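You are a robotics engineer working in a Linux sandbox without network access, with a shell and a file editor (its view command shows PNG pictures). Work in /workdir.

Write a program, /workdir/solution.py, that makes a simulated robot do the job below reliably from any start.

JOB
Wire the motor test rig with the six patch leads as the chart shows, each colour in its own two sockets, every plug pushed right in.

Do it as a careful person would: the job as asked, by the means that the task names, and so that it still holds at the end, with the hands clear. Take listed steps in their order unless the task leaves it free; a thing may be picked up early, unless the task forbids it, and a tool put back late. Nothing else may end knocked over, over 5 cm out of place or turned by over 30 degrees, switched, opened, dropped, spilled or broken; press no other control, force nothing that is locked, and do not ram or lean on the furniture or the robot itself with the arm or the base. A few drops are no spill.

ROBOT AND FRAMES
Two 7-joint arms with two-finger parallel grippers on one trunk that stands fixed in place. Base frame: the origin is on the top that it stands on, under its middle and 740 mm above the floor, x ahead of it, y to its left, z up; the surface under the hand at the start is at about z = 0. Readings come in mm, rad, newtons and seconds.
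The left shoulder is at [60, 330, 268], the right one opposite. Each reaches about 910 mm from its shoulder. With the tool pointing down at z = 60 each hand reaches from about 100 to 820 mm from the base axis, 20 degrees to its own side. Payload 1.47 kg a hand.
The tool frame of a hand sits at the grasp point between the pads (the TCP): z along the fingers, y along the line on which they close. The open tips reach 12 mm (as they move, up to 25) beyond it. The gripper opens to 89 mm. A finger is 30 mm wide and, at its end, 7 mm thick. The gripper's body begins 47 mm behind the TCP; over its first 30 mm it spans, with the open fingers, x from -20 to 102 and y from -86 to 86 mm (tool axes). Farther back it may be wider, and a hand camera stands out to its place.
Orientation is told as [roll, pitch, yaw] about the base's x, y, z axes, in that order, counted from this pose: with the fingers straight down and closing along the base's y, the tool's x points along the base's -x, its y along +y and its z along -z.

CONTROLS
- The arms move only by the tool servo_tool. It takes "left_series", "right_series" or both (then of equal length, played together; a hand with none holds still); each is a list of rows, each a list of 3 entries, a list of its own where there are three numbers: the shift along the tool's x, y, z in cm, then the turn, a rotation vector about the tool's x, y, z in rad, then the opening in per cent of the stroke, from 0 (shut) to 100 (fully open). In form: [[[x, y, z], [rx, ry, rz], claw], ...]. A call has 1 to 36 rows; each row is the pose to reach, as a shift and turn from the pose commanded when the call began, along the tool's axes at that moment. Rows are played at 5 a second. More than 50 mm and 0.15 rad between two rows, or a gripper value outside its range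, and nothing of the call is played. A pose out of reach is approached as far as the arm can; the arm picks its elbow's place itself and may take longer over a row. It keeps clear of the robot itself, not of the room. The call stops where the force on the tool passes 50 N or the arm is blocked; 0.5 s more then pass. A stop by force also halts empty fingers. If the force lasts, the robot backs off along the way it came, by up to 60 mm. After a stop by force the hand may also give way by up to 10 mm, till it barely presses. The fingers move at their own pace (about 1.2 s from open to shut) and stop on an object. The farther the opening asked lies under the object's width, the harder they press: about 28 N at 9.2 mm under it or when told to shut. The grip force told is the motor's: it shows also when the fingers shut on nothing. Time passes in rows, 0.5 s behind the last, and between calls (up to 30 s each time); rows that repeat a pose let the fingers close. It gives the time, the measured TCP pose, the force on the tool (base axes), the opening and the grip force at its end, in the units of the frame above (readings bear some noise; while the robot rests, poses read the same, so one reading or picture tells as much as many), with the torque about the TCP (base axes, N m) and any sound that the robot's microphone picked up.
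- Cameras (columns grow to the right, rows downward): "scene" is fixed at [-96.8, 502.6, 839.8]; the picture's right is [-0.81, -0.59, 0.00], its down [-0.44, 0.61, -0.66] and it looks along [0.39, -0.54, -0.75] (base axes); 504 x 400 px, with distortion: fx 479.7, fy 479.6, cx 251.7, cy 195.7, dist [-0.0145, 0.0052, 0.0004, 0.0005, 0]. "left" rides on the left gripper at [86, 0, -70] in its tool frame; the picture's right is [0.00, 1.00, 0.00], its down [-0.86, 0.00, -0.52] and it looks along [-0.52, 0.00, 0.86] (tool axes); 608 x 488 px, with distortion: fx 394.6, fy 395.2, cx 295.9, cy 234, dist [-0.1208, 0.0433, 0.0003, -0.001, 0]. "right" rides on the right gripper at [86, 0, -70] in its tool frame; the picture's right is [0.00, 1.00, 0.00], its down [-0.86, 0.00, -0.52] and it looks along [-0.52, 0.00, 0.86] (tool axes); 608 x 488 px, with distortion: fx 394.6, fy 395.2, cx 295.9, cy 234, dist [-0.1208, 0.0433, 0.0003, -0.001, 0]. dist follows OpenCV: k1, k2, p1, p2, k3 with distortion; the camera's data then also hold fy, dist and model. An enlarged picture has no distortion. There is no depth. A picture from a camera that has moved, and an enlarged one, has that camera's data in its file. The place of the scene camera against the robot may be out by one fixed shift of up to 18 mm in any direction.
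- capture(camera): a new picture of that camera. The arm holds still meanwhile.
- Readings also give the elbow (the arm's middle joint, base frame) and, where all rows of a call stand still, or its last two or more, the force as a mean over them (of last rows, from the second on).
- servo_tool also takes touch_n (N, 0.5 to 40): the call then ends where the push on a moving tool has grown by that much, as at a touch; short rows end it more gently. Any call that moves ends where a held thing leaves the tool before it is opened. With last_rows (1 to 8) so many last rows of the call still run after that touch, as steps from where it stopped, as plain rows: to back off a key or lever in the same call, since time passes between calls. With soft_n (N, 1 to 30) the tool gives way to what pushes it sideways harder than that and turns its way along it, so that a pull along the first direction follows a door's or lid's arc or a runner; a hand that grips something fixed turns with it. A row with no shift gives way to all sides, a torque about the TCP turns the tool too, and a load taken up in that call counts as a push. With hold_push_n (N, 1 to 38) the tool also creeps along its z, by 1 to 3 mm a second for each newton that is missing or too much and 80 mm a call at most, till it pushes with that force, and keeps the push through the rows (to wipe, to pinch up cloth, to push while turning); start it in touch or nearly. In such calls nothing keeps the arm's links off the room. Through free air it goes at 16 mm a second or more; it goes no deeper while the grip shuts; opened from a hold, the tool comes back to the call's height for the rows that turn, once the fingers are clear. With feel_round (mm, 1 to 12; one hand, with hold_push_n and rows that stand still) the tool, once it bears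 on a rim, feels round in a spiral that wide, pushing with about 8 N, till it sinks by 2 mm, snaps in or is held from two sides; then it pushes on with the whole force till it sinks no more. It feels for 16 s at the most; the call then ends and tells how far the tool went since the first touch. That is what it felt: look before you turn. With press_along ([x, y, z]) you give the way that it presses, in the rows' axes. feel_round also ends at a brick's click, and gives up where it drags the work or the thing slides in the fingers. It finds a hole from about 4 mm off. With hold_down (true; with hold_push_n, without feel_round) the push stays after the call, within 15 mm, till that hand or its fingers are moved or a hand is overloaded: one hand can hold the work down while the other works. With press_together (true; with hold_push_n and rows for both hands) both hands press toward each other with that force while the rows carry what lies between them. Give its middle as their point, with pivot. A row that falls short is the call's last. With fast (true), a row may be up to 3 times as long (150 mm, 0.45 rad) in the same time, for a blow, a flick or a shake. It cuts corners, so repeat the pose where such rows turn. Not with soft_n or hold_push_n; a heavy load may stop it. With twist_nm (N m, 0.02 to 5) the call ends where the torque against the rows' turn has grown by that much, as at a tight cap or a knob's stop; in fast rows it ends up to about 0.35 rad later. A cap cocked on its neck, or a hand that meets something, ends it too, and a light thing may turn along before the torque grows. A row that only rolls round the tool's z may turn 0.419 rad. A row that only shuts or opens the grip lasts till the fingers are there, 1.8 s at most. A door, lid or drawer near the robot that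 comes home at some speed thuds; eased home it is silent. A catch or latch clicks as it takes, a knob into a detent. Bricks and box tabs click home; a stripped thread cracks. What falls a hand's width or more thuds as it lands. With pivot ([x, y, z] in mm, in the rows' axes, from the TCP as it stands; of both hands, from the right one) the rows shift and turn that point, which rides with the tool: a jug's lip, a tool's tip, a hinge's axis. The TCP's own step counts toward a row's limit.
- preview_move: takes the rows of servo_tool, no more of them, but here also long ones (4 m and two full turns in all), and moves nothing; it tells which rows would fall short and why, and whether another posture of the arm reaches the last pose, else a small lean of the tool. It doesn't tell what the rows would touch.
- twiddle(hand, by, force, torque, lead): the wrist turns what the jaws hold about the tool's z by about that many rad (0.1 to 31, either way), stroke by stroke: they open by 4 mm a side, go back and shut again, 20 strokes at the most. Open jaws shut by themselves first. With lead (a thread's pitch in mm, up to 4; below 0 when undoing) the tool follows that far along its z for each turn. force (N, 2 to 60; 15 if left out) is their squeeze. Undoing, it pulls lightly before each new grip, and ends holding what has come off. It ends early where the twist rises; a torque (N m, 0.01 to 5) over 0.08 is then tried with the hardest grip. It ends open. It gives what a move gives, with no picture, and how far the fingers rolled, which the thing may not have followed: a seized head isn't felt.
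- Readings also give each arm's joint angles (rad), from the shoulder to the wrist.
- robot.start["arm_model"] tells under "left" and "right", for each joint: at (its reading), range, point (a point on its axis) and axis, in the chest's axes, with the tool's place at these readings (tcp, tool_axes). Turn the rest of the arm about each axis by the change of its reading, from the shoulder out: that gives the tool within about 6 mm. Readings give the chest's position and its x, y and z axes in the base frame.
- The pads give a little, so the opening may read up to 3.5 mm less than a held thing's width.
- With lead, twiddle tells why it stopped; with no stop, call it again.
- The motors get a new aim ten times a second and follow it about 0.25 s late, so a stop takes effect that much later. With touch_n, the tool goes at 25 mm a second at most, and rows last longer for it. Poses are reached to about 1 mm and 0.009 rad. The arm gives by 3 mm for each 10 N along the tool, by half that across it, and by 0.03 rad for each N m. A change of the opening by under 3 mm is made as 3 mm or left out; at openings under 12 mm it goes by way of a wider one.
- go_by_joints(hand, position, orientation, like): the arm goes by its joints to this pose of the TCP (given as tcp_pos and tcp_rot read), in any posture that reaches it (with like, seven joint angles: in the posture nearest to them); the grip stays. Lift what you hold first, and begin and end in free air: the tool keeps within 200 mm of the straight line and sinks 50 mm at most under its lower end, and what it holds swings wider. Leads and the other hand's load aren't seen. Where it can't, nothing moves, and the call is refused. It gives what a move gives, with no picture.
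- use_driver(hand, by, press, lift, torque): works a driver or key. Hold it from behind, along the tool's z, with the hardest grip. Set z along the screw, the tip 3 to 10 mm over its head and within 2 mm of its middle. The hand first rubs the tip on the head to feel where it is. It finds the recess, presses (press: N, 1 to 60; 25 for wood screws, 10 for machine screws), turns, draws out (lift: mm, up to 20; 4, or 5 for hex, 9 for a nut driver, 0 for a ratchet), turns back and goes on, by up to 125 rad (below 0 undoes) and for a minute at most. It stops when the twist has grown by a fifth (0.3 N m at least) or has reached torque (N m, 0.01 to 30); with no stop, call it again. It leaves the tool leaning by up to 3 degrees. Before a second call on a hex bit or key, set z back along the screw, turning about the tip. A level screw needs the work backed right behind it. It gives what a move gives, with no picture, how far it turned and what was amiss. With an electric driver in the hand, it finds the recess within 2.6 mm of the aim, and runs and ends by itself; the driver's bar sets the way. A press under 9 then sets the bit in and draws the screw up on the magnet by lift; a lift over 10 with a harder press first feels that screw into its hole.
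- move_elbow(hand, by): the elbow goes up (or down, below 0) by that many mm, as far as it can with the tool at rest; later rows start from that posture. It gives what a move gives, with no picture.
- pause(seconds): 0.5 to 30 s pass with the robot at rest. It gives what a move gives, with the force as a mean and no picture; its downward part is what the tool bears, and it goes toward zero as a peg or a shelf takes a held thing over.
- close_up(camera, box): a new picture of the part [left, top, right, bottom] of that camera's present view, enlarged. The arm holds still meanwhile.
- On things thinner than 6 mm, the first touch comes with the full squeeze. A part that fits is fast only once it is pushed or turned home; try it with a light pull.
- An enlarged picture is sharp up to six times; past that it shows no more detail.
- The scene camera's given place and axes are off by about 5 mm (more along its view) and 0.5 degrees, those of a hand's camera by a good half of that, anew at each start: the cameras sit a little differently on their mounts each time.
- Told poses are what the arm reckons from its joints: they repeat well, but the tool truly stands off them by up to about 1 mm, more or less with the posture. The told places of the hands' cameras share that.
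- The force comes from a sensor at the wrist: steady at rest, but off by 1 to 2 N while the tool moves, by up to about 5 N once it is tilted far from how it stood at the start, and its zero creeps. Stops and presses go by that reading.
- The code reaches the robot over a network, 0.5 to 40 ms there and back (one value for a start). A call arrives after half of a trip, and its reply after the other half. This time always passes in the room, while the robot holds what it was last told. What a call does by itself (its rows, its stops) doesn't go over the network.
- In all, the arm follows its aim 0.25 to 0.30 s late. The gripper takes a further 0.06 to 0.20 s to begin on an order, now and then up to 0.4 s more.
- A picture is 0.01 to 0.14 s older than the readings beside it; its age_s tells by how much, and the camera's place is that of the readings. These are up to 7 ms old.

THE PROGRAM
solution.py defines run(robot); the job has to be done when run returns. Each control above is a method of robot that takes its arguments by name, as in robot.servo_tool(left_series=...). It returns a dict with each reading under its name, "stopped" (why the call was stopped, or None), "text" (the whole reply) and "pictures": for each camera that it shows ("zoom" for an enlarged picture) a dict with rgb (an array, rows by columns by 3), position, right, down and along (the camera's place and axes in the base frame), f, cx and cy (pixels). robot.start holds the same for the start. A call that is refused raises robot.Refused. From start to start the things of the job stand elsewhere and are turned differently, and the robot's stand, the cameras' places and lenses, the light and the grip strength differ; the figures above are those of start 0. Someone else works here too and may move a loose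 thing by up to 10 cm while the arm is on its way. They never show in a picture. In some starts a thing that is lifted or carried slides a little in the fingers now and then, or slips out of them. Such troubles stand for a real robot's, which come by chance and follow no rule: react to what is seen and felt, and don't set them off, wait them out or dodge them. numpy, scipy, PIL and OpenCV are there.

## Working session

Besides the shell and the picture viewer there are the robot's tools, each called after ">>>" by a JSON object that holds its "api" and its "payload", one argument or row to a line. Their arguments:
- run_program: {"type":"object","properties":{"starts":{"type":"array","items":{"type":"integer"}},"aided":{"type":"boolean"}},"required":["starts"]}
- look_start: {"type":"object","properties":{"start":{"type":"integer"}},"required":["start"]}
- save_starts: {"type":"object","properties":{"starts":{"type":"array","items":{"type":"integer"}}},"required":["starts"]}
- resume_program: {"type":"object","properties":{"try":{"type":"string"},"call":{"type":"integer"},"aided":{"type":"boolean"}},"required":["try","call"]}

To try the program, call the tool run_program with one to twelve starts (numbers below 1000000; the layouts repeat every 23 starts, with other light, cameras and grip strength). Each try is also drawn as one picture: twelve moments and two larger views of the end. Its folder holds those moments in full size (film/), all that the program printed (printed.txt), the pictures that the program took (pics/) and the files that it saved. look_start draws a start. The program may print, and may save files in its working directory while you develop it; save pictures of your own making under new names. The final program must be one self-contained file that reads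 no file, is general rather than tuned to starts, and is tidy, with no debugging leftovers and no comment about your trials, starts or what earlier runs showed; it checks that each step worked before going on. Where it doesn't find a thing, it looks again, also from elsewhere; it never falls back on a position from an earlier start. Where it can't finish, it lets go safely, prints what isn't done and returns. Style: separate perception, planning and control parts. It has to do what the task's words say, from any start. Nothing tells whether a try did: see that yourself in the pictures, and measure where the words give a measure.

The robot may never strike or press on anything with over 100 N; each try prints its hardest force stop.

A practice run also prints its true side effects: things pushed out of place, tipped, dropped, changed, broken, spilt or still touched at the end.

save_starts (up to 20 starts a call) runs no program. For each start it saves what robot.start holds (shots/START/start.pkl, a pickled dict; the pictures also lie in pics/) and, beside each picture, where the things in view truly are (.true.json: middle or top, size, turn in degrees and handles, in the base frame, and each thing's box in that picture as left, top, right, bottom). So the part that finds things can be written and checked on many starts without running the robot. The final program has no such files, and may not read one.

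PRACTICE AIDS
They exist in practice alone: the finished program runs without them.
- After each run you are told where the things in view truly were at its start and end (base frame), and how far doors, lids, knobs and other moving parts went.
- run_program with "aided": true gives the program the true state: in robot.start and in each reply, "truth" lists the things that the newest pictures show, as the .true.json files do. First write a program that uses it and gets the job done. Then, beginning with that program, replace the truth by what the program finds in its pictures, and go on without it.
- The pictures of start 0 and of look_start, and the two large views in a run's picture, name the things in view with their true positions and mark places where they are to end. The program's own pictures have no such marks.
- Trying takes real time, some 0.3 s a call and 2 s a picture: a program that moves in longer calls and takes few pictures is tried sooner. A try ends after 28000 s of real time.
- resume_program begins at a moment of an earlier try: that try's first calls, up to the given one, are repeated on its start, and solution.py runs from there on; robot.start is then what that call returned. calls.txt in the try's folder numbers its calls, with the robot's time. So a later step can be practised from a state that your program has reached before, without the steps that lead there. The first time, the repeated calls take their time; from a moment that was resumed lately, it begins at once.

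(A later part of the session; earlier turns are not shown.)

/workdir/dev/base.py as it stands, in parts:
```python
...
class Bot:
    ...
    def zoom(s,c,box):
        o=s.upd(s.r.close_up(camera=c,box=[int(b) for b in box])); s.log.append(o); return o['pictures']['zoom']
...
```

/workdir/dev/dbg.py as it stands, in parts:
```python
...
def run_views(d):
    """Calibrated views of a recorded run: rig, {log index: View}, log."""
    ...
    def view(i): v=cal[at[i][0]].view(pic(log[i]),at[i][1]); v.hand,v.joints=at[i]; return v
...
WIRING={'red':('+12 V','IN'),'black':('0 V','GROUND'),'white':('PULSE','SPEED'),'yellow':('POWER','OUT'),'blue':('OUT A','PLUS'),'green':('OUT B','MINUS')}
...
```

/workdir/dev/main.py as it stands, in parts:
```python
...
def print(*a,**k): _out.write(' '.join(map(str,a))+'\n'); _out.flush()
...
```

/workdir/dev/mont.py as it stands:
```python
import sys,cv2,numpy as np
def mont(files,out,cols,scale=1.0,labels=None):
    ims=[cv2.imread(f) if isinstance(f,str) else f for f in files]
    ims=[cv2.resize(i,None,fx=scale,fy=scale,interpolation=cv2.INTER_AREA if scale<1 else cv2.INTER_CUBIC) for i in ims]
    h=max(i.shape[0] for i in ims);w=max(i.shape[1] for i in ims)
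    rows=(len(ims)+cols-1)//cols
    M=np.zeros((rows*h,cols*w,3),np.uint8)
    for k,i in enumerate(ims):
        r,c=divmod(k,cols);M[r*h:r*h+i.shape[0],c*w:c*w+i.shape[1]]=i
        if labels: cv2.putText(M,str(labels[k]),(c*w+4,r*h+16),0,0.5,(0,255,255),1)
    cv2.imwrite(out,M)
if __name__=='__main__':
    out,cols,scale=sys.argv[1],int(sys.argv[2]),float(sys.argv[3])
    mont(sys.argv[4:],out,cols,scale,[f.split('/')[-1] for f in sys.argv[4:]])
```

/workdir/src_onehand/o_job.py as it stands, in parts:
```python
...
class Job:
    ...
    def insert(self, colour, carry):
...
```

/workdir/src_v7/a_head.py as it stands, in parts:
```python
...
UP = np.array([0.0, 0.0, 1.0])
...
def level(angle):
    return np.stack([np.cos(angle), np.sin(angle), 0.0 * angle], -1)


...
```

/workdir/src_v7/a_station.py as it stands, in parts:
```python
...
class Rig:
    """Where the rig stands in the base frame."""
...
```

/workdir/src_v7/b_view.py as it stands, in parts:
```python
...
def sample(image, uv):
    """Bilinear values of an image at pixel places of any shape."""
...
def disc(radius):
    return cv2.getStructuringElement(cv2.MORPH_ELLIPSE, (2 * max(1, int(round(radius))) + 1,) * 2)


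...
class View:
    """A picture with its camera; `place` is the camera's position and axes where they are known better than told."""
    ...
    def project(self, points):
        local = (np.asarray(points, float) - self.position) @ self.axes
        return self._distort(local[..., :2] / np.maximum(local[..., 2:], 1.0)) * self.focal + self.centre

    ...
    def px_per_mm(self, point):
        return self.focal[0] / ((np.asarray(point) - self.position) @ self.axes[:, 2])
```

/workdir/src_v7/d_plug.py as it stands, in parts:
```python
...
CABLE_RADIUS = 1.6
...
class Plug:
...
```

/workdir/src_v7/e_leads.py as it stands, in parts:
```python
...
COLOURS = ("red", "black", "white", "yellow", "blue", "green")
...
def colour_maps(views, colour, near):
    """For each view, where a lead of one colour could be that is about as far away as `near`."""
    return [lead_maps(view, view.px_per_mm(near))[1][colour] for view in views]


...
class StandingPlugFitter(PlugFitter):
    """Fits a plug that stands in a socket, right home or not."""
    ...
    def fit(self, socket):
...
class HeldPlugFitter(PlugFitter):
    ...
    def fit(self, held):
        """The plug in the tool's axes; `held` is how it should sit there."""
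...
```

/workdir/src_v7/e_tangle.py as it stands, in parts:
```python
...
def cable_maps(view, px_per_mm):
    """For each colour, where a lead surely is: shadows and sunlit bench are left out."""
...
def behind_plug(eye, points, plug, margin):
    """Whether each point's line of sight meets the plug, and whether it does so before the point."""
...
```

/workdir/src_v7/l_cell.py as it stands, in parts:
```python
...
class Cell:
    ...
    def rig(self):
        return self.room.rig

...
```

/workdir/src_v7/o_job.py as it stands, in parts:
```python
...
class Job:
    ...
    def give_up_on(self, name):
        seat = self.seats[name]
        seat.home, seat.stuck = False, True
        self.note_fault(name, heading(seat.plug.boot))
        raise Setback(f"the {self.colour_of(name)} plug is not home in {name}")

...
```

View /workdir/view/a.png

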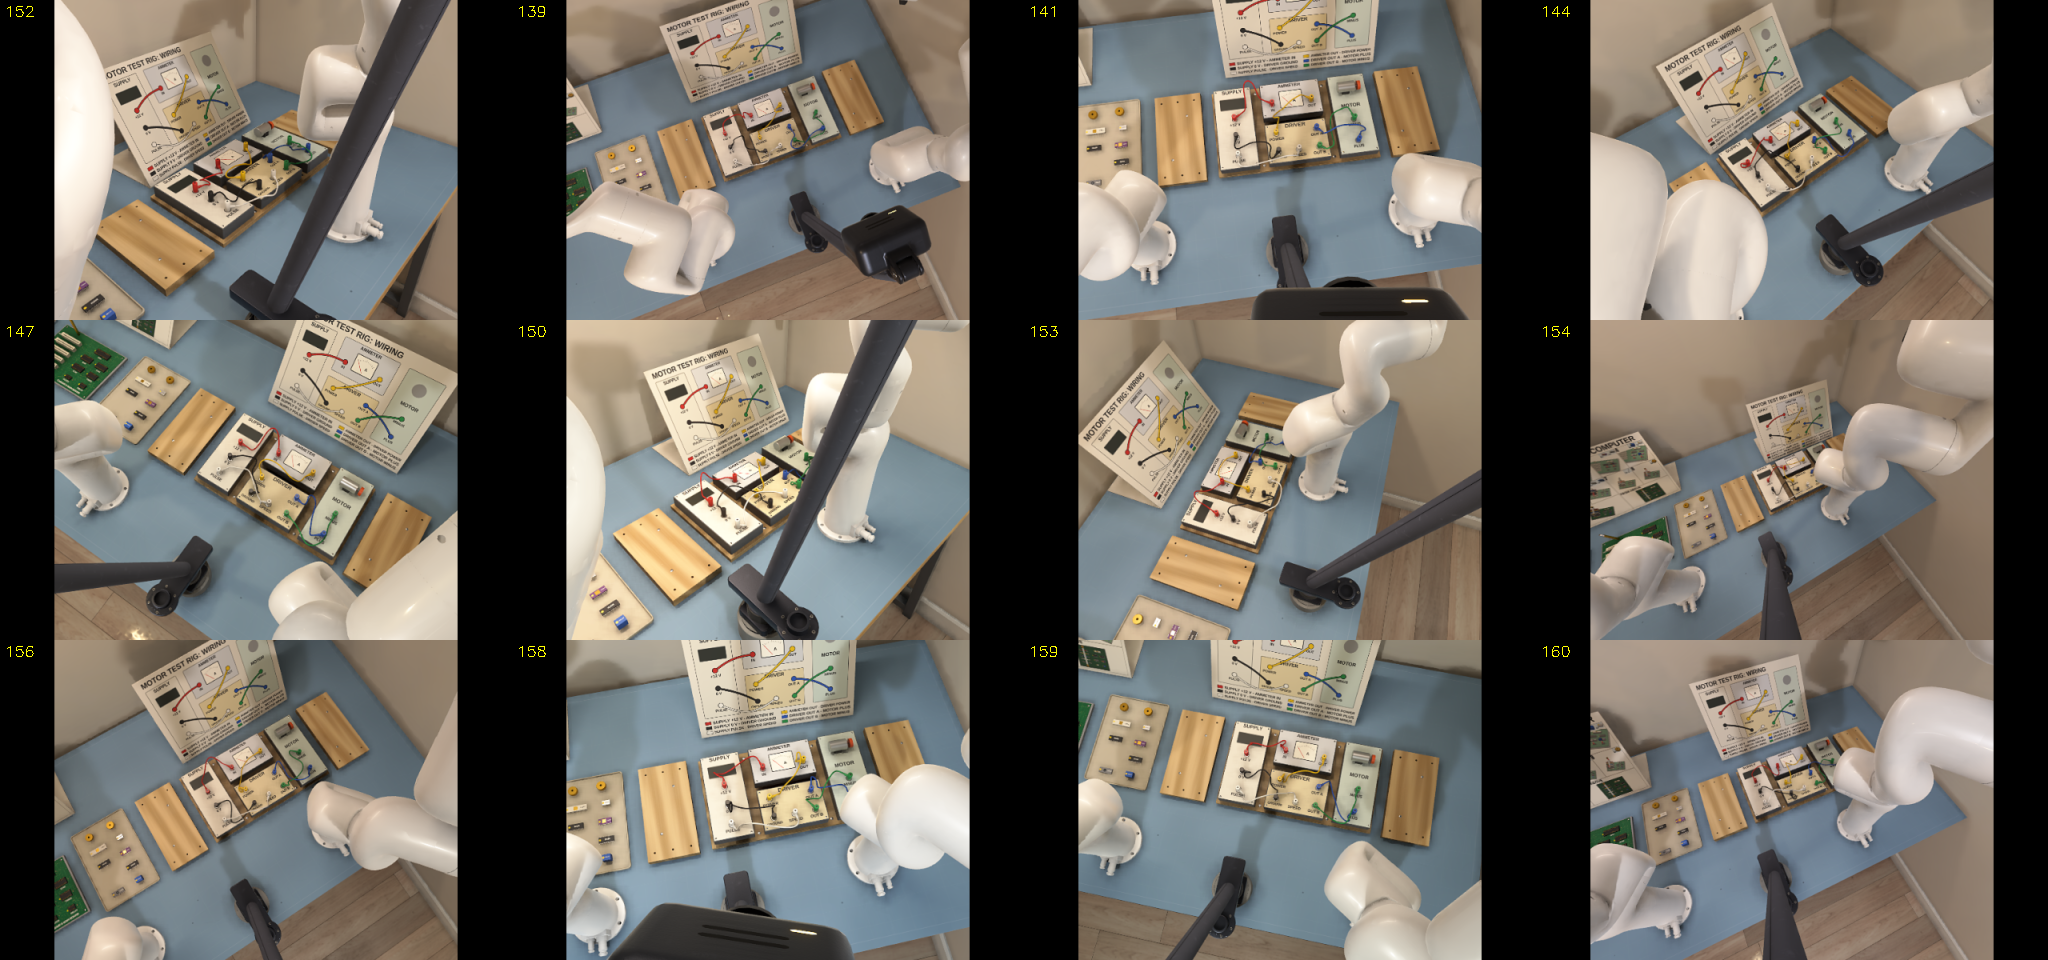

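```bash
cd /workdir; python3 - <<'E'
import cv2,glob,sys
sys.path.insert(0,'dev')
from mont import mont
S=[152,139,141,144,147,150,153,154,156,158,159,160]
ims=[cv2.imread(f'runs/041_start{s}/film.png')[600:,700:1220] for s in S]
mont(ims,'view/a.png',4,0.95,S)
E
```

```text
(no output)
```

View /workdir/view/a.png

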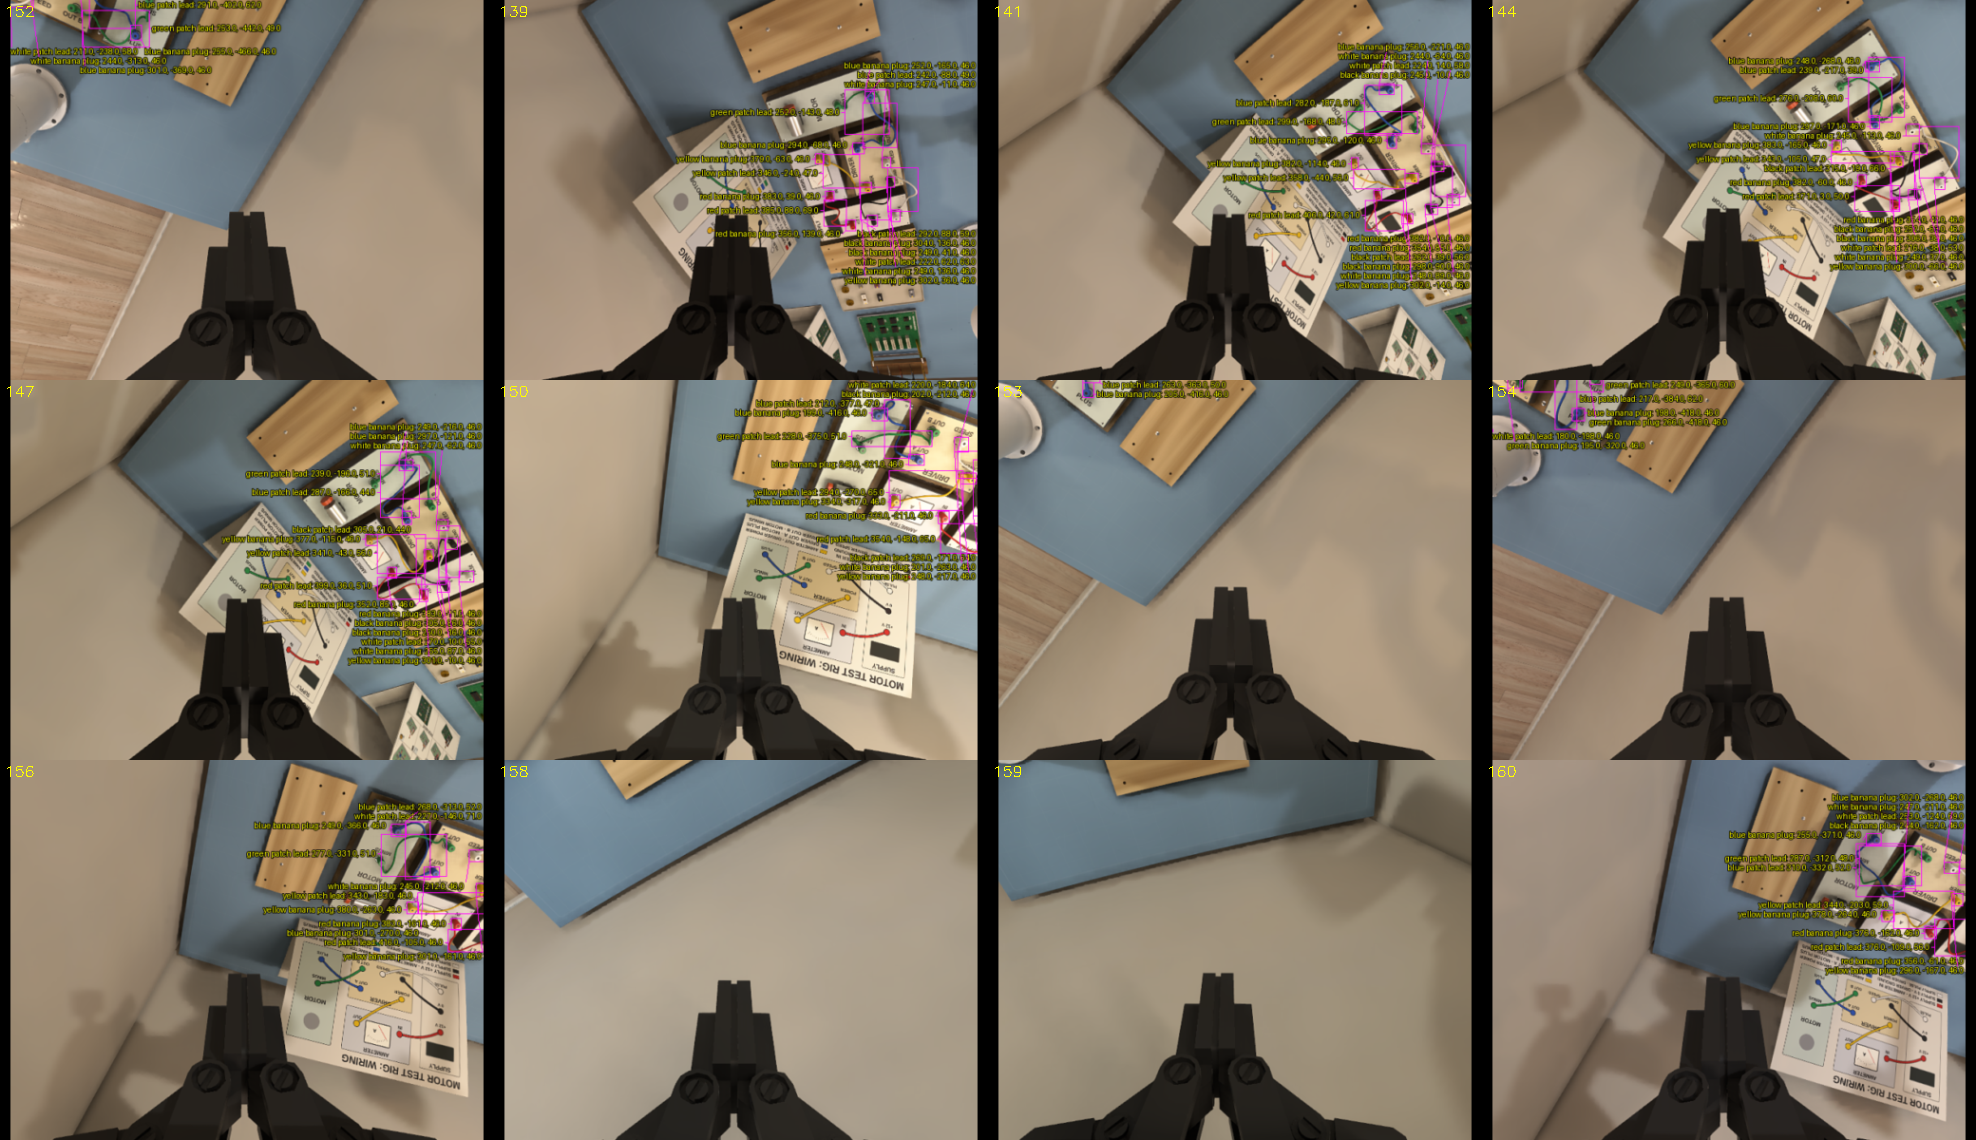

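```bash
cd /workdir; cat > dev/standing.py <<'E'
import glob,os,json,sys,cv2,numpy as np
sys.path.insert(0,'/workdir/dev')
from mont import mont
RIG={**dict.fromkeys((0,1,2,4,5,7,8,13,19),(330,-15)),3:(330,-65),9:(330,-65),**dict.fromkeys((6,11,17,21),(330,-115)),10:(280,-115),20:(280,-165),18:(330,-215),22:(330,-215),**dict.fromkeys((12,15,16),(280,-265)),14:(330,-315)}
S={"PULSE": (-78, 154), "0V": (-28, 154), "12V": (22, 154),"GROUND": (-82, 52), "SPEED": (-82, 0), "OUTB": (-82, -52), "POWER": (-32, 52), "OUTA": (-32, -52),"IN": (50, 52), "OUT": (50, -52), "PLUS": (-78, -154), "MINUS": (-18, -154)}
def shots(d):
    st=int(d.split('start')[1]); xy=RIG[st%23]; t={int(l.split()[0]):float(l.split()[1]) for l in open(d+'/calls.txt')}
    out=[]
    for f in sorted(glob.glob(d+'/pics/*zoom.json'),key=lambda f:int(os.path.basename(f).split('_')[0])):
        j=json.load(open(f)); n=int(os.path.basename(f).split('_')[0]); R=np.array([j['right'],j['down'],j['along']])
        for name,(x,y) in S.items():
            p=R@(np.array([xy[0]+x,xy[1]+y,56])-j['position'])
            if p[2]<120 or p[2]>280: continue
            u,v=j['f']*p[0]/p[2]+j['cx'],j['f']*p[1]/p[2]+j['cy']
            if abs(u-304)<45 and abs(v-244)<45 and j['f']/p[2]<5.6: out.append((n,t.get(n,0),name,f.replace('.json','.png')))
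    return out
if __name__=='__main__':
    ims=[];lab=[]
    for d in sys.argv[2:]:
        o=shots(d); 
        for k in range(len(o)-2):
            if o[k][2]==o[k+1][2]==o[k+2][2] and o[k+2][0]-o[k][0]<12 and (k==0 or o[k][0]-o[k-1][0]>11) and sys.argv[1] in ('all',o[k][2]):
                ims.append(o[k+1][3]); lab.append(f"{d.split('start')[1]} {o[k][2]} {o[k][1]:.0f}s #{o[k][0]}")
    print(len(ims)); mont(ims,'/workdir/view/a.png',7,0.42,lab)
E
python3 dev/standing.py all runs/041_start159 runs/041_start144 runs/041_start156 runs/040_start138
```

```text
33
```

View /workdir/view/a.png

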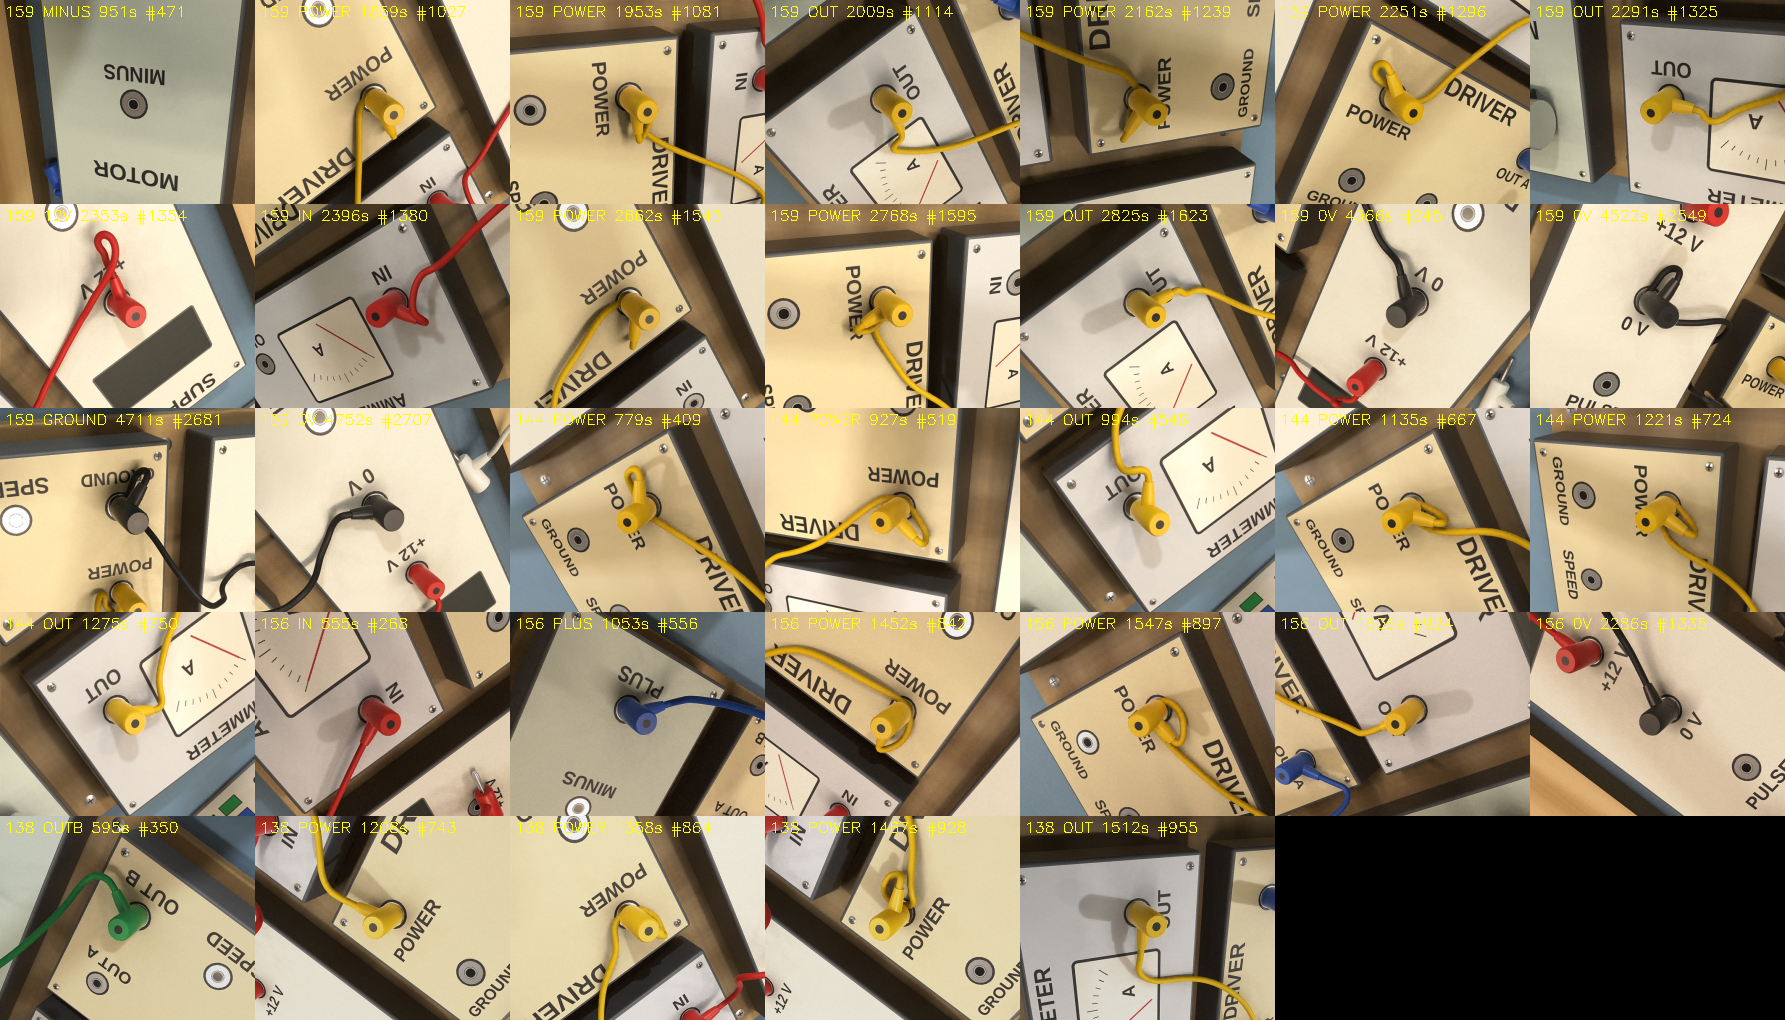

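```bash
cd /workdir; for b in 030 031 032 033 034 035 036 037 038 039 040 041; do n=$(ls -d runs/${b}_* 2>/dev/null | wc -l); echo "$b n=$n: $(for d in runs/${b}_*; do cat $d/dbg.txt $d/printed.txt 2>/dev/null | grep -o 'not home in .*' | sort -u; done | sed 's/not home in //' | sort | uniq -c | tr -s ' ' | tr '\n' ',')"; done; diff src_v5/j_pair.py src/j_pair.py | head -120; diff src_v5/j_carry.py src/j_carry.py | head -60
```

```text
030 n=6: 
031 n=2:  1 OUT A,
032 n=5: 
033 n=3: 
034 n=12:  1 +12 V, 2 0 V, 1 GROUND, 1 OUT, 3 OUT A, 1 OUT B, 2 PLUS, 1 POWER, 1 SPEED,
035 n=3:  1 OUT A,
036 n=1: 
037 n=12:  1 +12 V, 1 GROUND, 2 PLUS, 1 PULSE,
038 n=12:  1 0 V, 4 GROUND, 1 IN, 2 OUT A, 2 PLUS,
039 n=4:  1 POWER,
040 n=3:  1 0 V, 1 IN, 2 POWER,
041 n=12:  2 0 V, 1 GROUND, 1 IN, 1 MINUS, 3 POWER,
34c34
<     """A lead's two sockets, by the hand that serves each, and how well its cable would lie for any two boot headings."""
---
>     """A lead's two sockets, by the hand that serves each, and how well its cable lies for any two boot headings."""
42c42
<         empty = np.array([rig.sockets[name][:2] for name in SOCKETS if name not in seated and name not in names]).reshape(-1, 2)
---
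>         empty = np.reshape([rig.sockets[name][:2] for name in SOCKETS if name not in (*seated, *names)], (-1, 2))
75c75
<     """The best way for a hand to take a plug at one of the poses and hold the lead up, such that it can go on to its socket."""
---
>     """The best way for a hand to take a plug at one of the poses, hold the lead up, and go on to its socket."""
77c77,78
<     line = Line(peel_corners(plug.origin, far_end) + [(top_place(hand), 0.6, 0, 0)] + socket_corners(errand.sockets[hand]))
---
>     line = Line(peel_corners(plug.origin, far_end) + [(top_place(hand), 0.6, 0, 0)]
>                 + socket_corners(errand.sockets[hand]))
134,135c135,138
<     ends, far_ends = carried(routes, held.boot_end[None])[..., 0, :], carried(far_routes, far_held.boot_end[None])[..., 0, :]
<     needed = np.linalg.norm(ends - far_ends, axis=-1) + winding(routes, held, far_ends) + winding(far_routes, far_held, ends)
---
>     ends = carried(routes, held.boot_end[None])[..., 0, :]
>     far_ends = carried(far_routes, far_held.boot_end[None])[..., 0, :]
>     needed = (np.linalg.norm(ends - far_ends, axis=-1) + winding(routes, held, far_ends)
>               + winding(far_routes, far_held, ends))
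170c173,174
<         awkward = (np.maximum(np.abs(stretch - 470) - 150, 0) / 40 + np.maximum(70 - room.furniture_distance(wrists), 0) / 10
---
>         awkward = (np.maximum(np.abs(stretch - 470) - 150, 0) / 40
>                    + np.maximum(70 - room.furniture_distance(wrists), 0) / 10
179,180c183,184
<         for catch in takings(cleared_for(room, hand), hand, poses[kept], totals[kept], line, ends[grasp], end_costs[grasp],
<                              drawn_back, 30):
---
>         for catch in takings(cleared_for(room, hand), hand, poses[kept], totals[kept], line, ends[grasp],
>                              end_costs[grasp], drawn_back, 30):
252c256,257
<     away = heading(plug.origin - room.kinematics[other_hand(hand)].forward(room.joints[other_hand(hand)][None])[2][0, 4])
---
>     other = other_hand(hand)
>     away = heading(plug.origin - room.kinematics[other].spheres(room.joints[other][None])[0, Kinematics.WRIST])
254c259
<     for bearing, rise in itertools.product((away, side_of(hand) * np.pi / 2, away + 0.6, away - 0.6), (0.0, 70.0, 110.0)):
---
>     for bearing, rise in grid([away, side_of(hand) * np.pi / 2, away + 0.6, away - 0.6], [0, 70, 110]):
259a265,282
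> 
> 
> def plan_shedding(room, holder, pose, plug, passenger):
>     """How the other hand is to come in level below a hanging plug, shut on the points of a passenger there and draw
>     it off to its own side, and how the holder is then to go the other way. Returns both carries, or None."""
>     offsets, depth = passenger - plug.middle, 55.0
>     if offsets[:, 2].max() > 45 and offsets[:, 2].min() > -depth:
>         return None
>     nearest = passenger[np.linalg.norm((offsets + depth * UP) * [1, 1, 4], axis=1).argmin()]
>     place = lifted(nearest, plug.middle[2] - depth)
>     hand, aside = other_hand(holder), level(side_of(holder) * np.pi / 2)
>     poses = pose_with(np.zeros(3), place, grid([0.0], [1.4, -1.4], YAWS))
>     line = Line([(place, 0, 1, 0), (place - 90 * aside, 0, 1, 0), (lifted(place - 215 * aside, CARRY_Z), 1, 0, 0)])
>     ends = np.tile(UPRIGHT[::2], (len(poses), 1, 1))
>     taking = cheapest(takings(room, hand, poses, 3.0 * (1 - frames_of(poses)[:, :, 2] @ aside), line, ends,
>                               np.zeros(ends.shape[:2]), drawn_back))
>     parting = cheapest(carries_on(room, holder, pose, Line([(pose[:3], 0, 1, 0), (pose[:3] + 215 * aside, 1, 1, 0)])))
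>     return taking and parting and (taking, parting)
43c43
<     """How much farther ahead a point would have to be for an upright hand to have room there, clear of the shoulders."""
---
>     """How much farther ahead a point would have to be for an upright hand there to be clear of the shoulders."""
80,81c80,82
<     return [(place, 0, 1, 0), (aloft(place), 0.3, 0, 0), (lifted(landing, CARRY_Z), 1, 0, 0), (landing + 205 * UP, 1, 0, 0),
<             (lifted(landing + 0.4 * (goal - landing), landing[2] + 130), 1, 0, 0), (goal + 45 * UP, 1, 0, 0)]
---
>     return [(place, 0, 1, 0), (aloft(place), 0.3, 0, 0), (lifted(landing, CARRY_Z), 1, 0, 0),
>             (landing + 205 * UP, 1, 0, 0), (lifted(landing + 0.4 * (goal - landing), landing[2] + 130), 1, 0, 0),
>             (goal + 45 * UP, 1, 0, 0)]
103c104
<     """A planned way of a hand along a line: the tool's poses, the arm's postures, and which start and end it has."""
---
>     """A planned way of a hand along a line: the tool's poses, the arm's postures, and which start it has."""
105c106
<     def __init__(self, hand, cost, line, route, postures, start, end):
---
>     def __init__(self, hand, cost, line, route, postures, start):
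107c108
<         self.start, self.end = start, end
---
>         self.start = start
154c155
<                 found.append(Carry(hand, trial[k], line, routes[k], postures[k], start[batch[k]], end[batch[k]]))
---
>                 found.append(Carry(hand, trial[k], line, routes[k], postures[k], start[batch[k]]))
161c162,163
<     return best_carries(room, hand, line, room.joints[hand][None], pose[None], np.zeros(1), ends[None], end_costs[None], count)
---
>     joints = room.joints[hand][None]
>     return best_carries(room, hand, line, joints, pose[None], np.zeros(1), ends[None], end_costs[None], count)
216,219c218,225
< def arm_can_follow(room, hand, poses, least):
<     """Whether an arm keeps a clearance above `least` on its way from where it is through some poses."""
<     route = np.vstack([poses[:1]] + [straight_route(a, b, 45.0) for a, b in itertools.pairwise(poses)])
<     return track(room, hand, room.joints[hand][None], np.repeat(route, 2, 0)[None], least, 0.05)[1][0] > least
---
> def arm_can_follow(room, hand, poses):
>     """Whether an arm gets from the first of some poses, where it is, through the others without touching anything.
>     The clearance from the robot itself, which that minds too, may run a little short."""
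>     route = np.vstack([straight_route(a, b, 45.0) for a, b in itertools.pairwise(poses)])
>     postures, margins = track(room, hand, room.joints[hand][None], np.repeat(route, 2, 0)[None], -15.0, 0.05)
>     links = room.kinematics[hand].spheres(np.vstack([room.joints[hand], postures[0]]))
>     gaps = (room.furniture_distance(links) - Kinematics.LINK_RADII)[:, :Kinematics.WRIST].min(1)
>     return margins[0] > -15.0 and gaps.min() > min(gaps[0] - 1, 3.0)
```

```bash
cd /workdir; python3 - <<'E'
import glob,os,sys,re
sys.path.insert(0,'dev')
from mont import mont
# find searches that are followed directly by another search or measurement, with no grasp in between
for d in ['runs/041_start152','runs/040_start148','runs/041_start159']:
    calls=[l.split() for l in open(d+'/calls.txt')]
    runs=[];cur=[]
    for c in calls:
        if c[3]=='servo_tool':
            if cur: runs.append(cur); cur=[]
        else: cur.append(c)
    print(d,[(r[0][0],r[-1][0],round(float(r[0][1])),sum(c[3]=='close_up' for c in r)) for r in runs if sum(c[3]=='close_up' for c in r)>=9])
E
```

```text
runs/041_start152 [('1', '93', 2, 19), ('537', '560', 982, 9), ('958', '987', 1816, 11), ('1167', '1189', 2207, 11), ('1505', '1577', 2752, 45)]
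runs/040_start148 [('1', '102', 3, 12), ('1249', '1363', 1999, 58), ('1369', '1392', 2234, 9)]
runs/041_start159 [('1', '102', 3, 20), ('377', '402', 750, 10), ('408', '439', 819, 13), ('450', '469', 902, 10), ('475', '505', 958, 12), ('644', '676', 1235, 12), ('1687', '1733', 2913, 28), ('2090', '2150', 3701, 34)]
```

```bash
cd /workdir; python3 - <<'E'
import glob,os,sys,re,cv2
sys.path.insert(0,'dev')
from mont import mont
ims=[];lab=[]
for d,lo,hi,k in [('runs/041_start152',1495,1577,3),('runs/040_start148',1243,1392,4),('runs/041_start159',372,505,2)]:
    fs=sorted((int(os.path.basename(f).split('_')[0]),f) for f in glob.glob(d+'/pics/*zoom.png'))
    fs=[x for x in fs if lo<=x[0]<=hi][::k]
    ims+=[f for _,f in fs]; lab+=[f'{d[-3:]} #{n}' for n,_ in fs]
print(len(ims)); mont(ims,'view/a.png',9,0.34,lab)
E
```

```text
32
```

View /workdir/view/a.png

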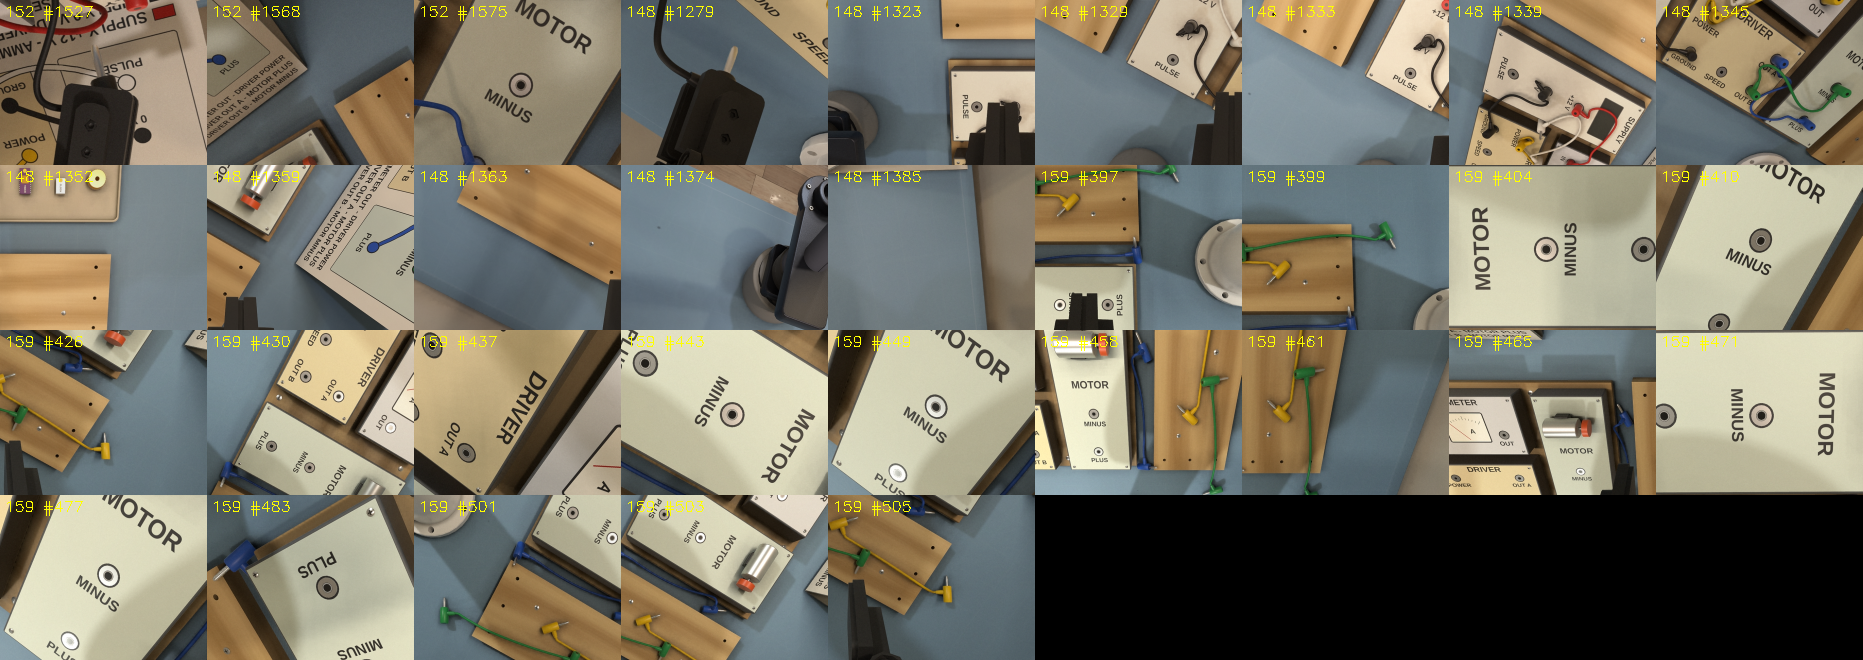

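```bash
cd /workdir/dev; sed -n 40,60p dbg.py; cat > t6.py <<'E'
from dbg import *
import re
cases=[]
for d in sorted(glob.glob('/workdir/runs/034*')+glob.glob('/workdir/runs/037*')+glob.glob('/workdir/runs/038*')+glob.glob('/workdir/runs/039*')):
    L=open(d+'/dbg.txt').read().splitlines(); pend=None; got=None
    for l in L:
        if 'not home' in l: pend=l.split('home in ')[-1].strip()
        m=re.match(r'\[(\d+) .*standing (\w+) (d\d+)',l)
        if m and pend:
            got=got or run_views(d); rig,view,at,log=got if len(got)==4 else (*got,None)
            idx=[i for i in range(int(m[1])-25,int(m[1])+1) if log[i][0]=='close_up'][-3:] if log else None
            views=[view(i) for i in idx]; colour=m[2]; socket=rig.sockets[pend]; middle=socket+14*UP
            plug=StandingPlugFitter(views,colour_maps(views,colour,middle),middle).fit(socket)
            cases.append((d[14:],colour,pend,rig,views,plug)); pend=None
print(len(cases))
import pickle
pickle.dump([(d,c,n,r.place,[v.__dict__ for v in vs],p.__dict__) for d,c,n,r,vs,p in cases],open('/tmp/standing.pkl','wb'))
E
grep -n -A24 '^class View' ../src/b_view.py; grep -n -B1 -A32 '^def lead_maps' ../src/e_leads.py
```

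```text
    def view(i): v=cal[at[i][0]].view(pic(log[i]),at[i][1]); v.hand,v.joints=at[i]; return v
    return Rig(*place),view,log
def run_room(d):
    rig,view,log=run_views(d); K={h:Kinematics(log[0][2],h) for h in HANDS}; room=Room(rig,K,{h:np.array(log[0][2][h+'_joint angles']) for h in HANDS})
    marks=pickle.load(open(d+'/cal.pkl','rb'))[2]
    room.chart=locate_chart(view([m for m in marks if m[1]=='chart'][0][0]),rig)[0]
    return room,view,log,marks
def tcentre(p): return p.origin+4*p.boot+5*p.pin
import types
sys.modules['sol']=types.ModuleType('sol'); sys.modules['sol'].__dict__.update(globals())
def debug(*a,**k): pass
def plain_room(xy,d='/workdir/runs/029_start12'):
    st=pickle.load(open(d+'/log.pkl','rb'))[0][2]; K={h:Kinematics(st,h) for h in HANDS}
    room=Room(Rig(xy[0],xy[1],0),K,{h:np.array(st[h+'_joint angles']) for h in HANDS})
    room.chart=Chart(room.rig.to_base([147.,0,0]),0)
    for h in HANDS:
        j,c=parking_choices(room,h); room.joints[h]=j[c.argmin()]
    return room
LAYOUTS=[(330,-15),(330,-65),(330,-115),(280,-115),(280,-165),(330,-215),(280,-265),(330,-315)]
WIRING={'red':('+12 V','IN'),'black':('0 V','GROUND'),'white':('PULSE','SPEED'),'yellow':('POWER','OUT'),'blue':('OUT A','PLUS'),'green':('OUT B','MINUS')}
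def fake_job(xy):
25:class View:
26-    """A picture with its camera; `place` is the camera's position and axes where they are known better than told."""
27-
28-    def __init__(self, picture, place=None):
29-        self.rgb = picture["rgb"]
30-        self.size = np.array(self.rgb.shape[1::-1])
31-        self.focal = np.array([picture["f"], picture.get("fy", picture["f"])])
32-        self.centre = np.array([picture["cx"], picture["cy"]])
33-        self.dist = picture.get("dist")
34-        self.position, self.axes = place or told_place(picture)
35-
36-    def moved(self, spin, shift):
37-        """The view as if its camera had been moved, along with what it shows."""
38-        view = copy.copy(self)
39-        view.position, view.axes = spin @ self.position + shift, spin @ self.axes
40-        return view
41-
42-    def _distort(self, xy):
43-        if self.dist is None:
44-            return xy
45-        k1, k2, p1, p2, k3 = self.dist
46-        x, y = xy[..., 0], xy[..., 1]
47-        r2 = np.minimum(x * x + y * y, 2.0)
48-        gain = 1 + r2 * (k1 + r2 * (k2 + r2 * k3))
49-        return np.stack([x * gain + 2 * p1 * x * y + p2 * (r2 + 2 * x * x),
26-
27:def lead_maps(view, px_per_mm):
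28-    """For each colour, where a lead of it stands out from its ground, and where one could be at all."""
29-    log = log_colours(cv2.GaussianBlur(view.rgb, (0, 0), 0.8))
30-    salient = hue_likeness(log)
31-    plain = 1 - np.max(list(salient.values()), 0)
32-    shrink = min(1.0, 1.5 / px_per_mm)
33-
34-    def ground(image, operation):
35-        small = cv2.resize(image, None, fx=shrink, fy=shrink, interpolation=cv2.INTER_AREA)
36-        return cv2.resize(cv2.morphologyEx(small, operation, disc(11 * px_per_mm * shrink)), image.shape[::-1])
37-
38-    least, most = log.min(-1), log.max(-1)
39-    bright = np.percentile(most, 90)
40-    possible = {**salient, "black": plain * sigmoid((bright - 0.65 - most) / 0.1),
41-                "white": plain * sigmoid((least - bright + 0.95) / 0.1) * sigmoid((0.42 - (most - least)) / 0.04)}
42-    salient["black"] = possible["black"] * sigmoid((ground(most, cv2.MORPH_CLOSE) - most - 0.45) / 0.08)
43-    salient["white"] = possible["white"] * sigmoid((least - ground(least, cv2.MORPH_OPEN) - 0.17) / 0.04)
44-    return salient, possible
45-
46-
47-def colour_maps(views, colour, near):
48-    """For each view, where a lead of one colour could be that is about as far away as `near`."""
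49-    return [lead_maps(view, view.px_per_mm(near))[1][colour] for view in views]
50-
51-
52-def cast(view, uv, rig, lift=0.0):
53-    """Where pixels' rays meet the table or what stands on it, raised by `lift`; and whether on an upright face."""
54-    rays = view.rays(uv)
55-    eye, local = rig.to_local(view.position), rays @ rig.axes
56-    local = np.where(np.abs(local) < 1e-6, 1e-6, local)
57-    depth = np.where(local[..., 2] < 0, (lift - eye[2]) / local[..., 2], 1e4)
58-    upright = np.zeros(depth.shape, bool)
59-    for x0, x1, y0, y1, top in SURFACES:
```

```bash
cd /workdir/dev; cat > t6.py <<'E'
from dbg import *
import re
cases=[]
for d in sorted(glob.glob('/workdir/runs/034*')+glob.glob('/workdir/runs/037*')+glob.glob('/workdir/runs/038*')+glob.glob('/workdir/runs/039*')):
    L=open(d+'/dbg.txt').read().splitlines(); pend=None; got=None
    for l in L:
        if 'not home' in l: pend=l.split('home in ')[-1].strip()
        m=re.match(r'\[(\d+) .*standing (\w+) (d\d+)',l)
        if m and pend:
            got=got or run_views(d); rig,view,log=got
            idx=[i for i in range(int(m[1])-25,int(m[1])+1) if log[i][0]=='close_up'][-3:]
            views=[view(i) for i in idx]; colour=m[2]
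            if pend in rig.sockets and pend in WIRING[colour]:
                socket=rig.sockets[pend]; middle=socket+14*UP
                plug=StandingPlugFitter(views,colour_maps(views,colour,middle),middle).fit(socket)
                cases.append((d[14:],colour,pend,rig,views,plug))
            pend=None
print(len(cases))
pickle.dump([(d,c,n,r.place,[v.__dict__ for v in vs],p.__dict__) for d,c,n,r,vs,p in cases],open('/tmp/standing.pkl','wb'))
E
time python3 t6.py
cat > t7.py <<'E'
from dbg import *
def cables_beside(views, plug, socket):
    ring = (np.array([10.0, 12.0, 14.0])[:, None, None] * level(np.arange(72) * np.pi / 36)).reshape(-1, 3)
    points = socket + ring[:, None] + np.arange(CABLE_RADIUS, 10, 1.5)[:, None] * UP
    filled = dict.fromkeys(COLOURS, True)
    for i, view in enumerate(views):
        scale = view.px_per_mm(socket)
        uv, hidden = view.project(points) + scale * plug.slides[i], behind_plug(view.position, points, plug, 1.0)[0]
        for colour, image in cable_maps(view, scale).items():
            there = sample(cv2.dilate(cv2.erode(image, disc(1.0 * scale)), disc(1.6 * scale)), uv) > 0.5
            filled[colour] &= there | hidden if i else there & ~hidden
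    return {c:int(f.any(1).sum()) for c,f in filled.items()}
ims=[];lab=[]
for k,(d,c,n,place,vs,p) in enumerate(pickle.load(open('/tmp/standing.pkl','rb'))):
    views=[]
    for v in vs: w=View.__new__(View); w.__dict__.update(v); views.append(w)
    plug=Plug.__new__(Plug); plug.__dict__.update(p); rig=Rig(*place)
    e=cables_beside(views,plug,rig.sockets[n]); own=e.pop(c)
    print(k,d,c,n,round(plug.score,2),'own',own,{a:b for a,b in e.items() if b})
    ims.append(views[0].rgb[124:364,184:424,::-1].copy()); lab.append(str(k))
mont(ims,'/workdir/view/a.png',11,0.6,lab)
E
python3 t7.py
```

```text
85
0 034_start11 black 0 V 0.14 own 20 {'white': 4}
1 034_start11 black GROUND 0.65 own 26 {'white': 19}
2 034_start11 black GROUND 0.66 own 26 {'white': 21}
3 034_start11 black GROUND 0.63 own 17 {'white': 16}
4 034_start11 black GROUND 0.65 own 16 {'white': 17}
5 034_start14 blue OUT A 0.25 own 25 {'white': 14}
6 034_start14 green OUT B 0.8 own 25 {}
7 034_start14 green OUT B 0.76 own 15 {}
8 034_start14 green OUT B 0.78 own 24 {}
9 034_start14 green OUT B 0.77 own 23 {}
10 034_start15 red +12 V 0.15 own 0 {'green': 19}
11 034_start15 blue OUT A 0.11 own 0 {'white': 27}
12 034_start15 blue OUT A 0.16 own 0 {'white': 82}
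13 034_start15 yellow POWER 0.17 own 0 {'black': 3, 'white': 121}
14 034_start2 blue PLUS 0.75 own 13 {'black': 4, 'white': 68}
15 034_start3 blue PLUS 0.64 own 54 {'black': 4, 'white': 47, 'yellow': 27}
16 034_start3 blue PLUS 0.67 own 48 {'black': 4, 'white': 55, 'yellow': 23}
17 034_start3 yellow OUT 0.4 own 33 {'white': 64}
18 034_start4 blue OUT A 0.72 own 52 {'white': 129}
19 034_start4 blue OUT A 0.75 own 54 {'black': 1, 'white': 140}
20 034_start4 blue OUT A 0.72 own 39 {'white': 117}
21 034_start4 blue OUT A 0.73 own 37 {'white': 144}
22 034_start4 blue OUT A 0.75 own 38 {'white': 93}
23 034_start4 blue OUT A 0.75 own 47 {'black': 2, 'white': 123}
24 034_start4 blue OUT A 0.74 own 47 {'white': 158}
25 034_start4 blue OUT A 0.74 own 45 {'white': 159}
26 034_start4 blue OUT A 0.64 own 44 {'black': 2, 'white': 131}
27 034_start4 blue OUT A 0.73 own 45 {'white': 150}
28 034_start4 blue OUT A 0.73 own 44 {'white': 127}
29 034_start4 blue OUT A 0.74 own 45 {'black': 1, 'white': 134}
30 034_start4 blue OUT A 0.73 own 43 {'white': 132}
31 034_start4 blue OUT A 0.73 own 42 {'white': 150}
32 034_start4 blue OUT A 0.72 own 41 {'white': 129}
33 034_start4 blue OUT A 0.73 own 43 {'white': 155}
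34 034_start4 blue OUT A 0.71 own 42 {'white': 132}
35 034_start4 blue OUT A 0.73 own 42 {'white': 156}
36 034_start4 blue OUT A 0.72 own 44 {'white': 127}
37 034_start4 blue OUT A 0.73 own 42 {'white': 130}
38 034_start4 blue OUT A 0.71 own 43 {'white': 132}
39 034_start4 blue OUT A 0.74 own 48 {'white': 155}
40 034_start4 blue OUT A 0.73 own 42 {'black': 1, 'white': 132}
41 034_start4 blue OUT A 0.73 own 37 {'black': 3, 'white': 84}
42 034_start4 blue OUT A 0.68 own 39 {'white': 141}
43 034_start4 blue OUT A 0.7 own 43 {'white': 151}
44 034_start5 black 0 V 0.62 own 30 {'white': 69}
45 034_start5 black 0 V 0.56 own 15 {'white': 39}
46 034_start5 black 0 V 0.59 own 28 {'white': 61}
47 034_start5 black 0 V 0.62 own 29 {'white': 64}
48 034_start5 black 0 V 0.64 own 21 {'white': 50}
49 034_start5 black 0 V 0.64 own 19 {'white': 50}
50 034_start9 white SPEED 0.71 own 23 {'black': 17}
51 034_start9 white SPEED 0.73 own 27 {'black': 16}
52 037_start25 black GROUND 0.61 own 30 {'white': 59}
53 037_start29 white PULSE 0.68 own 56 {'black': 30}
54 037_start29 white PULSE 0.61 own 53 {'black': 31}
55 037_start29 white PULSE 0.6 own 79 {'black': 23}
56 037_start29 white PULSE 0.61 own 52 {'black': 29}
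57 037_start36 blue PLUS 0.75 own 16 {'black': 3, 'white': 24, 'green': 37}
58 037_start40 blue PLUS 0.73 own 15 {'white': 91}
59 037_start44 red +12 V 0.73 own 13 {'white': 64}
60 037_start44 red +12 V 0.72 own 16 {'white': 51}
61 037_start44 red +12 V 0.73 own 1 {'white': 59}
62 038_start47 black 0 V 0.65 own 28 {'white': 55}
63 038_start47 black GROUND 0.6 own 17 {'white': 21}
64 038_start47 red IN 0.72 own 23 {'black': 9, 'white': 78}
65 038_start49 blue PLUS 0.61 own 0 {'black': 2, 'white': 96, 'yellow': 30}
66 038_start49 blue OUT A 0.68 own 11 {}
67 038_start49 blue OUT A 0.68 own 16 {'black': 4}
68 038_start49 blue OUT A 0.7 own 12 {'white': 13}
69 038_start49 blue OUT A 0.71 own 14 {}
70 038_start49 blue OUT A 0.65 own 17 {'white': 1}
71 038_start50 black GROUND 0.59 own 24 {'white': 94}
72 038_start50 black GROUND 0.59 own 40 {'white': 98}
73 038_start55 black GROUND 0.53 own 17 {'white': 101}
74 038_start55 black GROUND 0.64 own 30 {'white': 91}
75 038_start57 blue PLUS 0.73 own 13 {'white': 117}
76 038_start60 blue OUT A 0.72 own 0 {'white': 32, 'green': 22}
77 038_start60 blue OUT A 0.67 own 0 {'white': 2, 'green': 14}
78 038_start60 blue OUT A 0.72 own 0 {'black': 2, 'green': 25}
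79 038_start60 blue OUT A 0.66 own 0 {'black': 12, 'white': 15, 'green': 12}
80 038_start62 black GROUND 0.61 own 3 {'white': 112}
81 038_start62 black GROUND 0.6 own 1 {'white': 83}
82 038_start62 black GROUND 0.6 own 1 {'white': 138}
83 039_start72 yellow POWER 0.73 own 26 {'black': 8, 'white': 134}
84 039_start72 yellow POWER 0.69 own 29 {'black': 6, 'white': 138}
real	1m0.094s
user	0m58.625s
sys	0m1.753s
```

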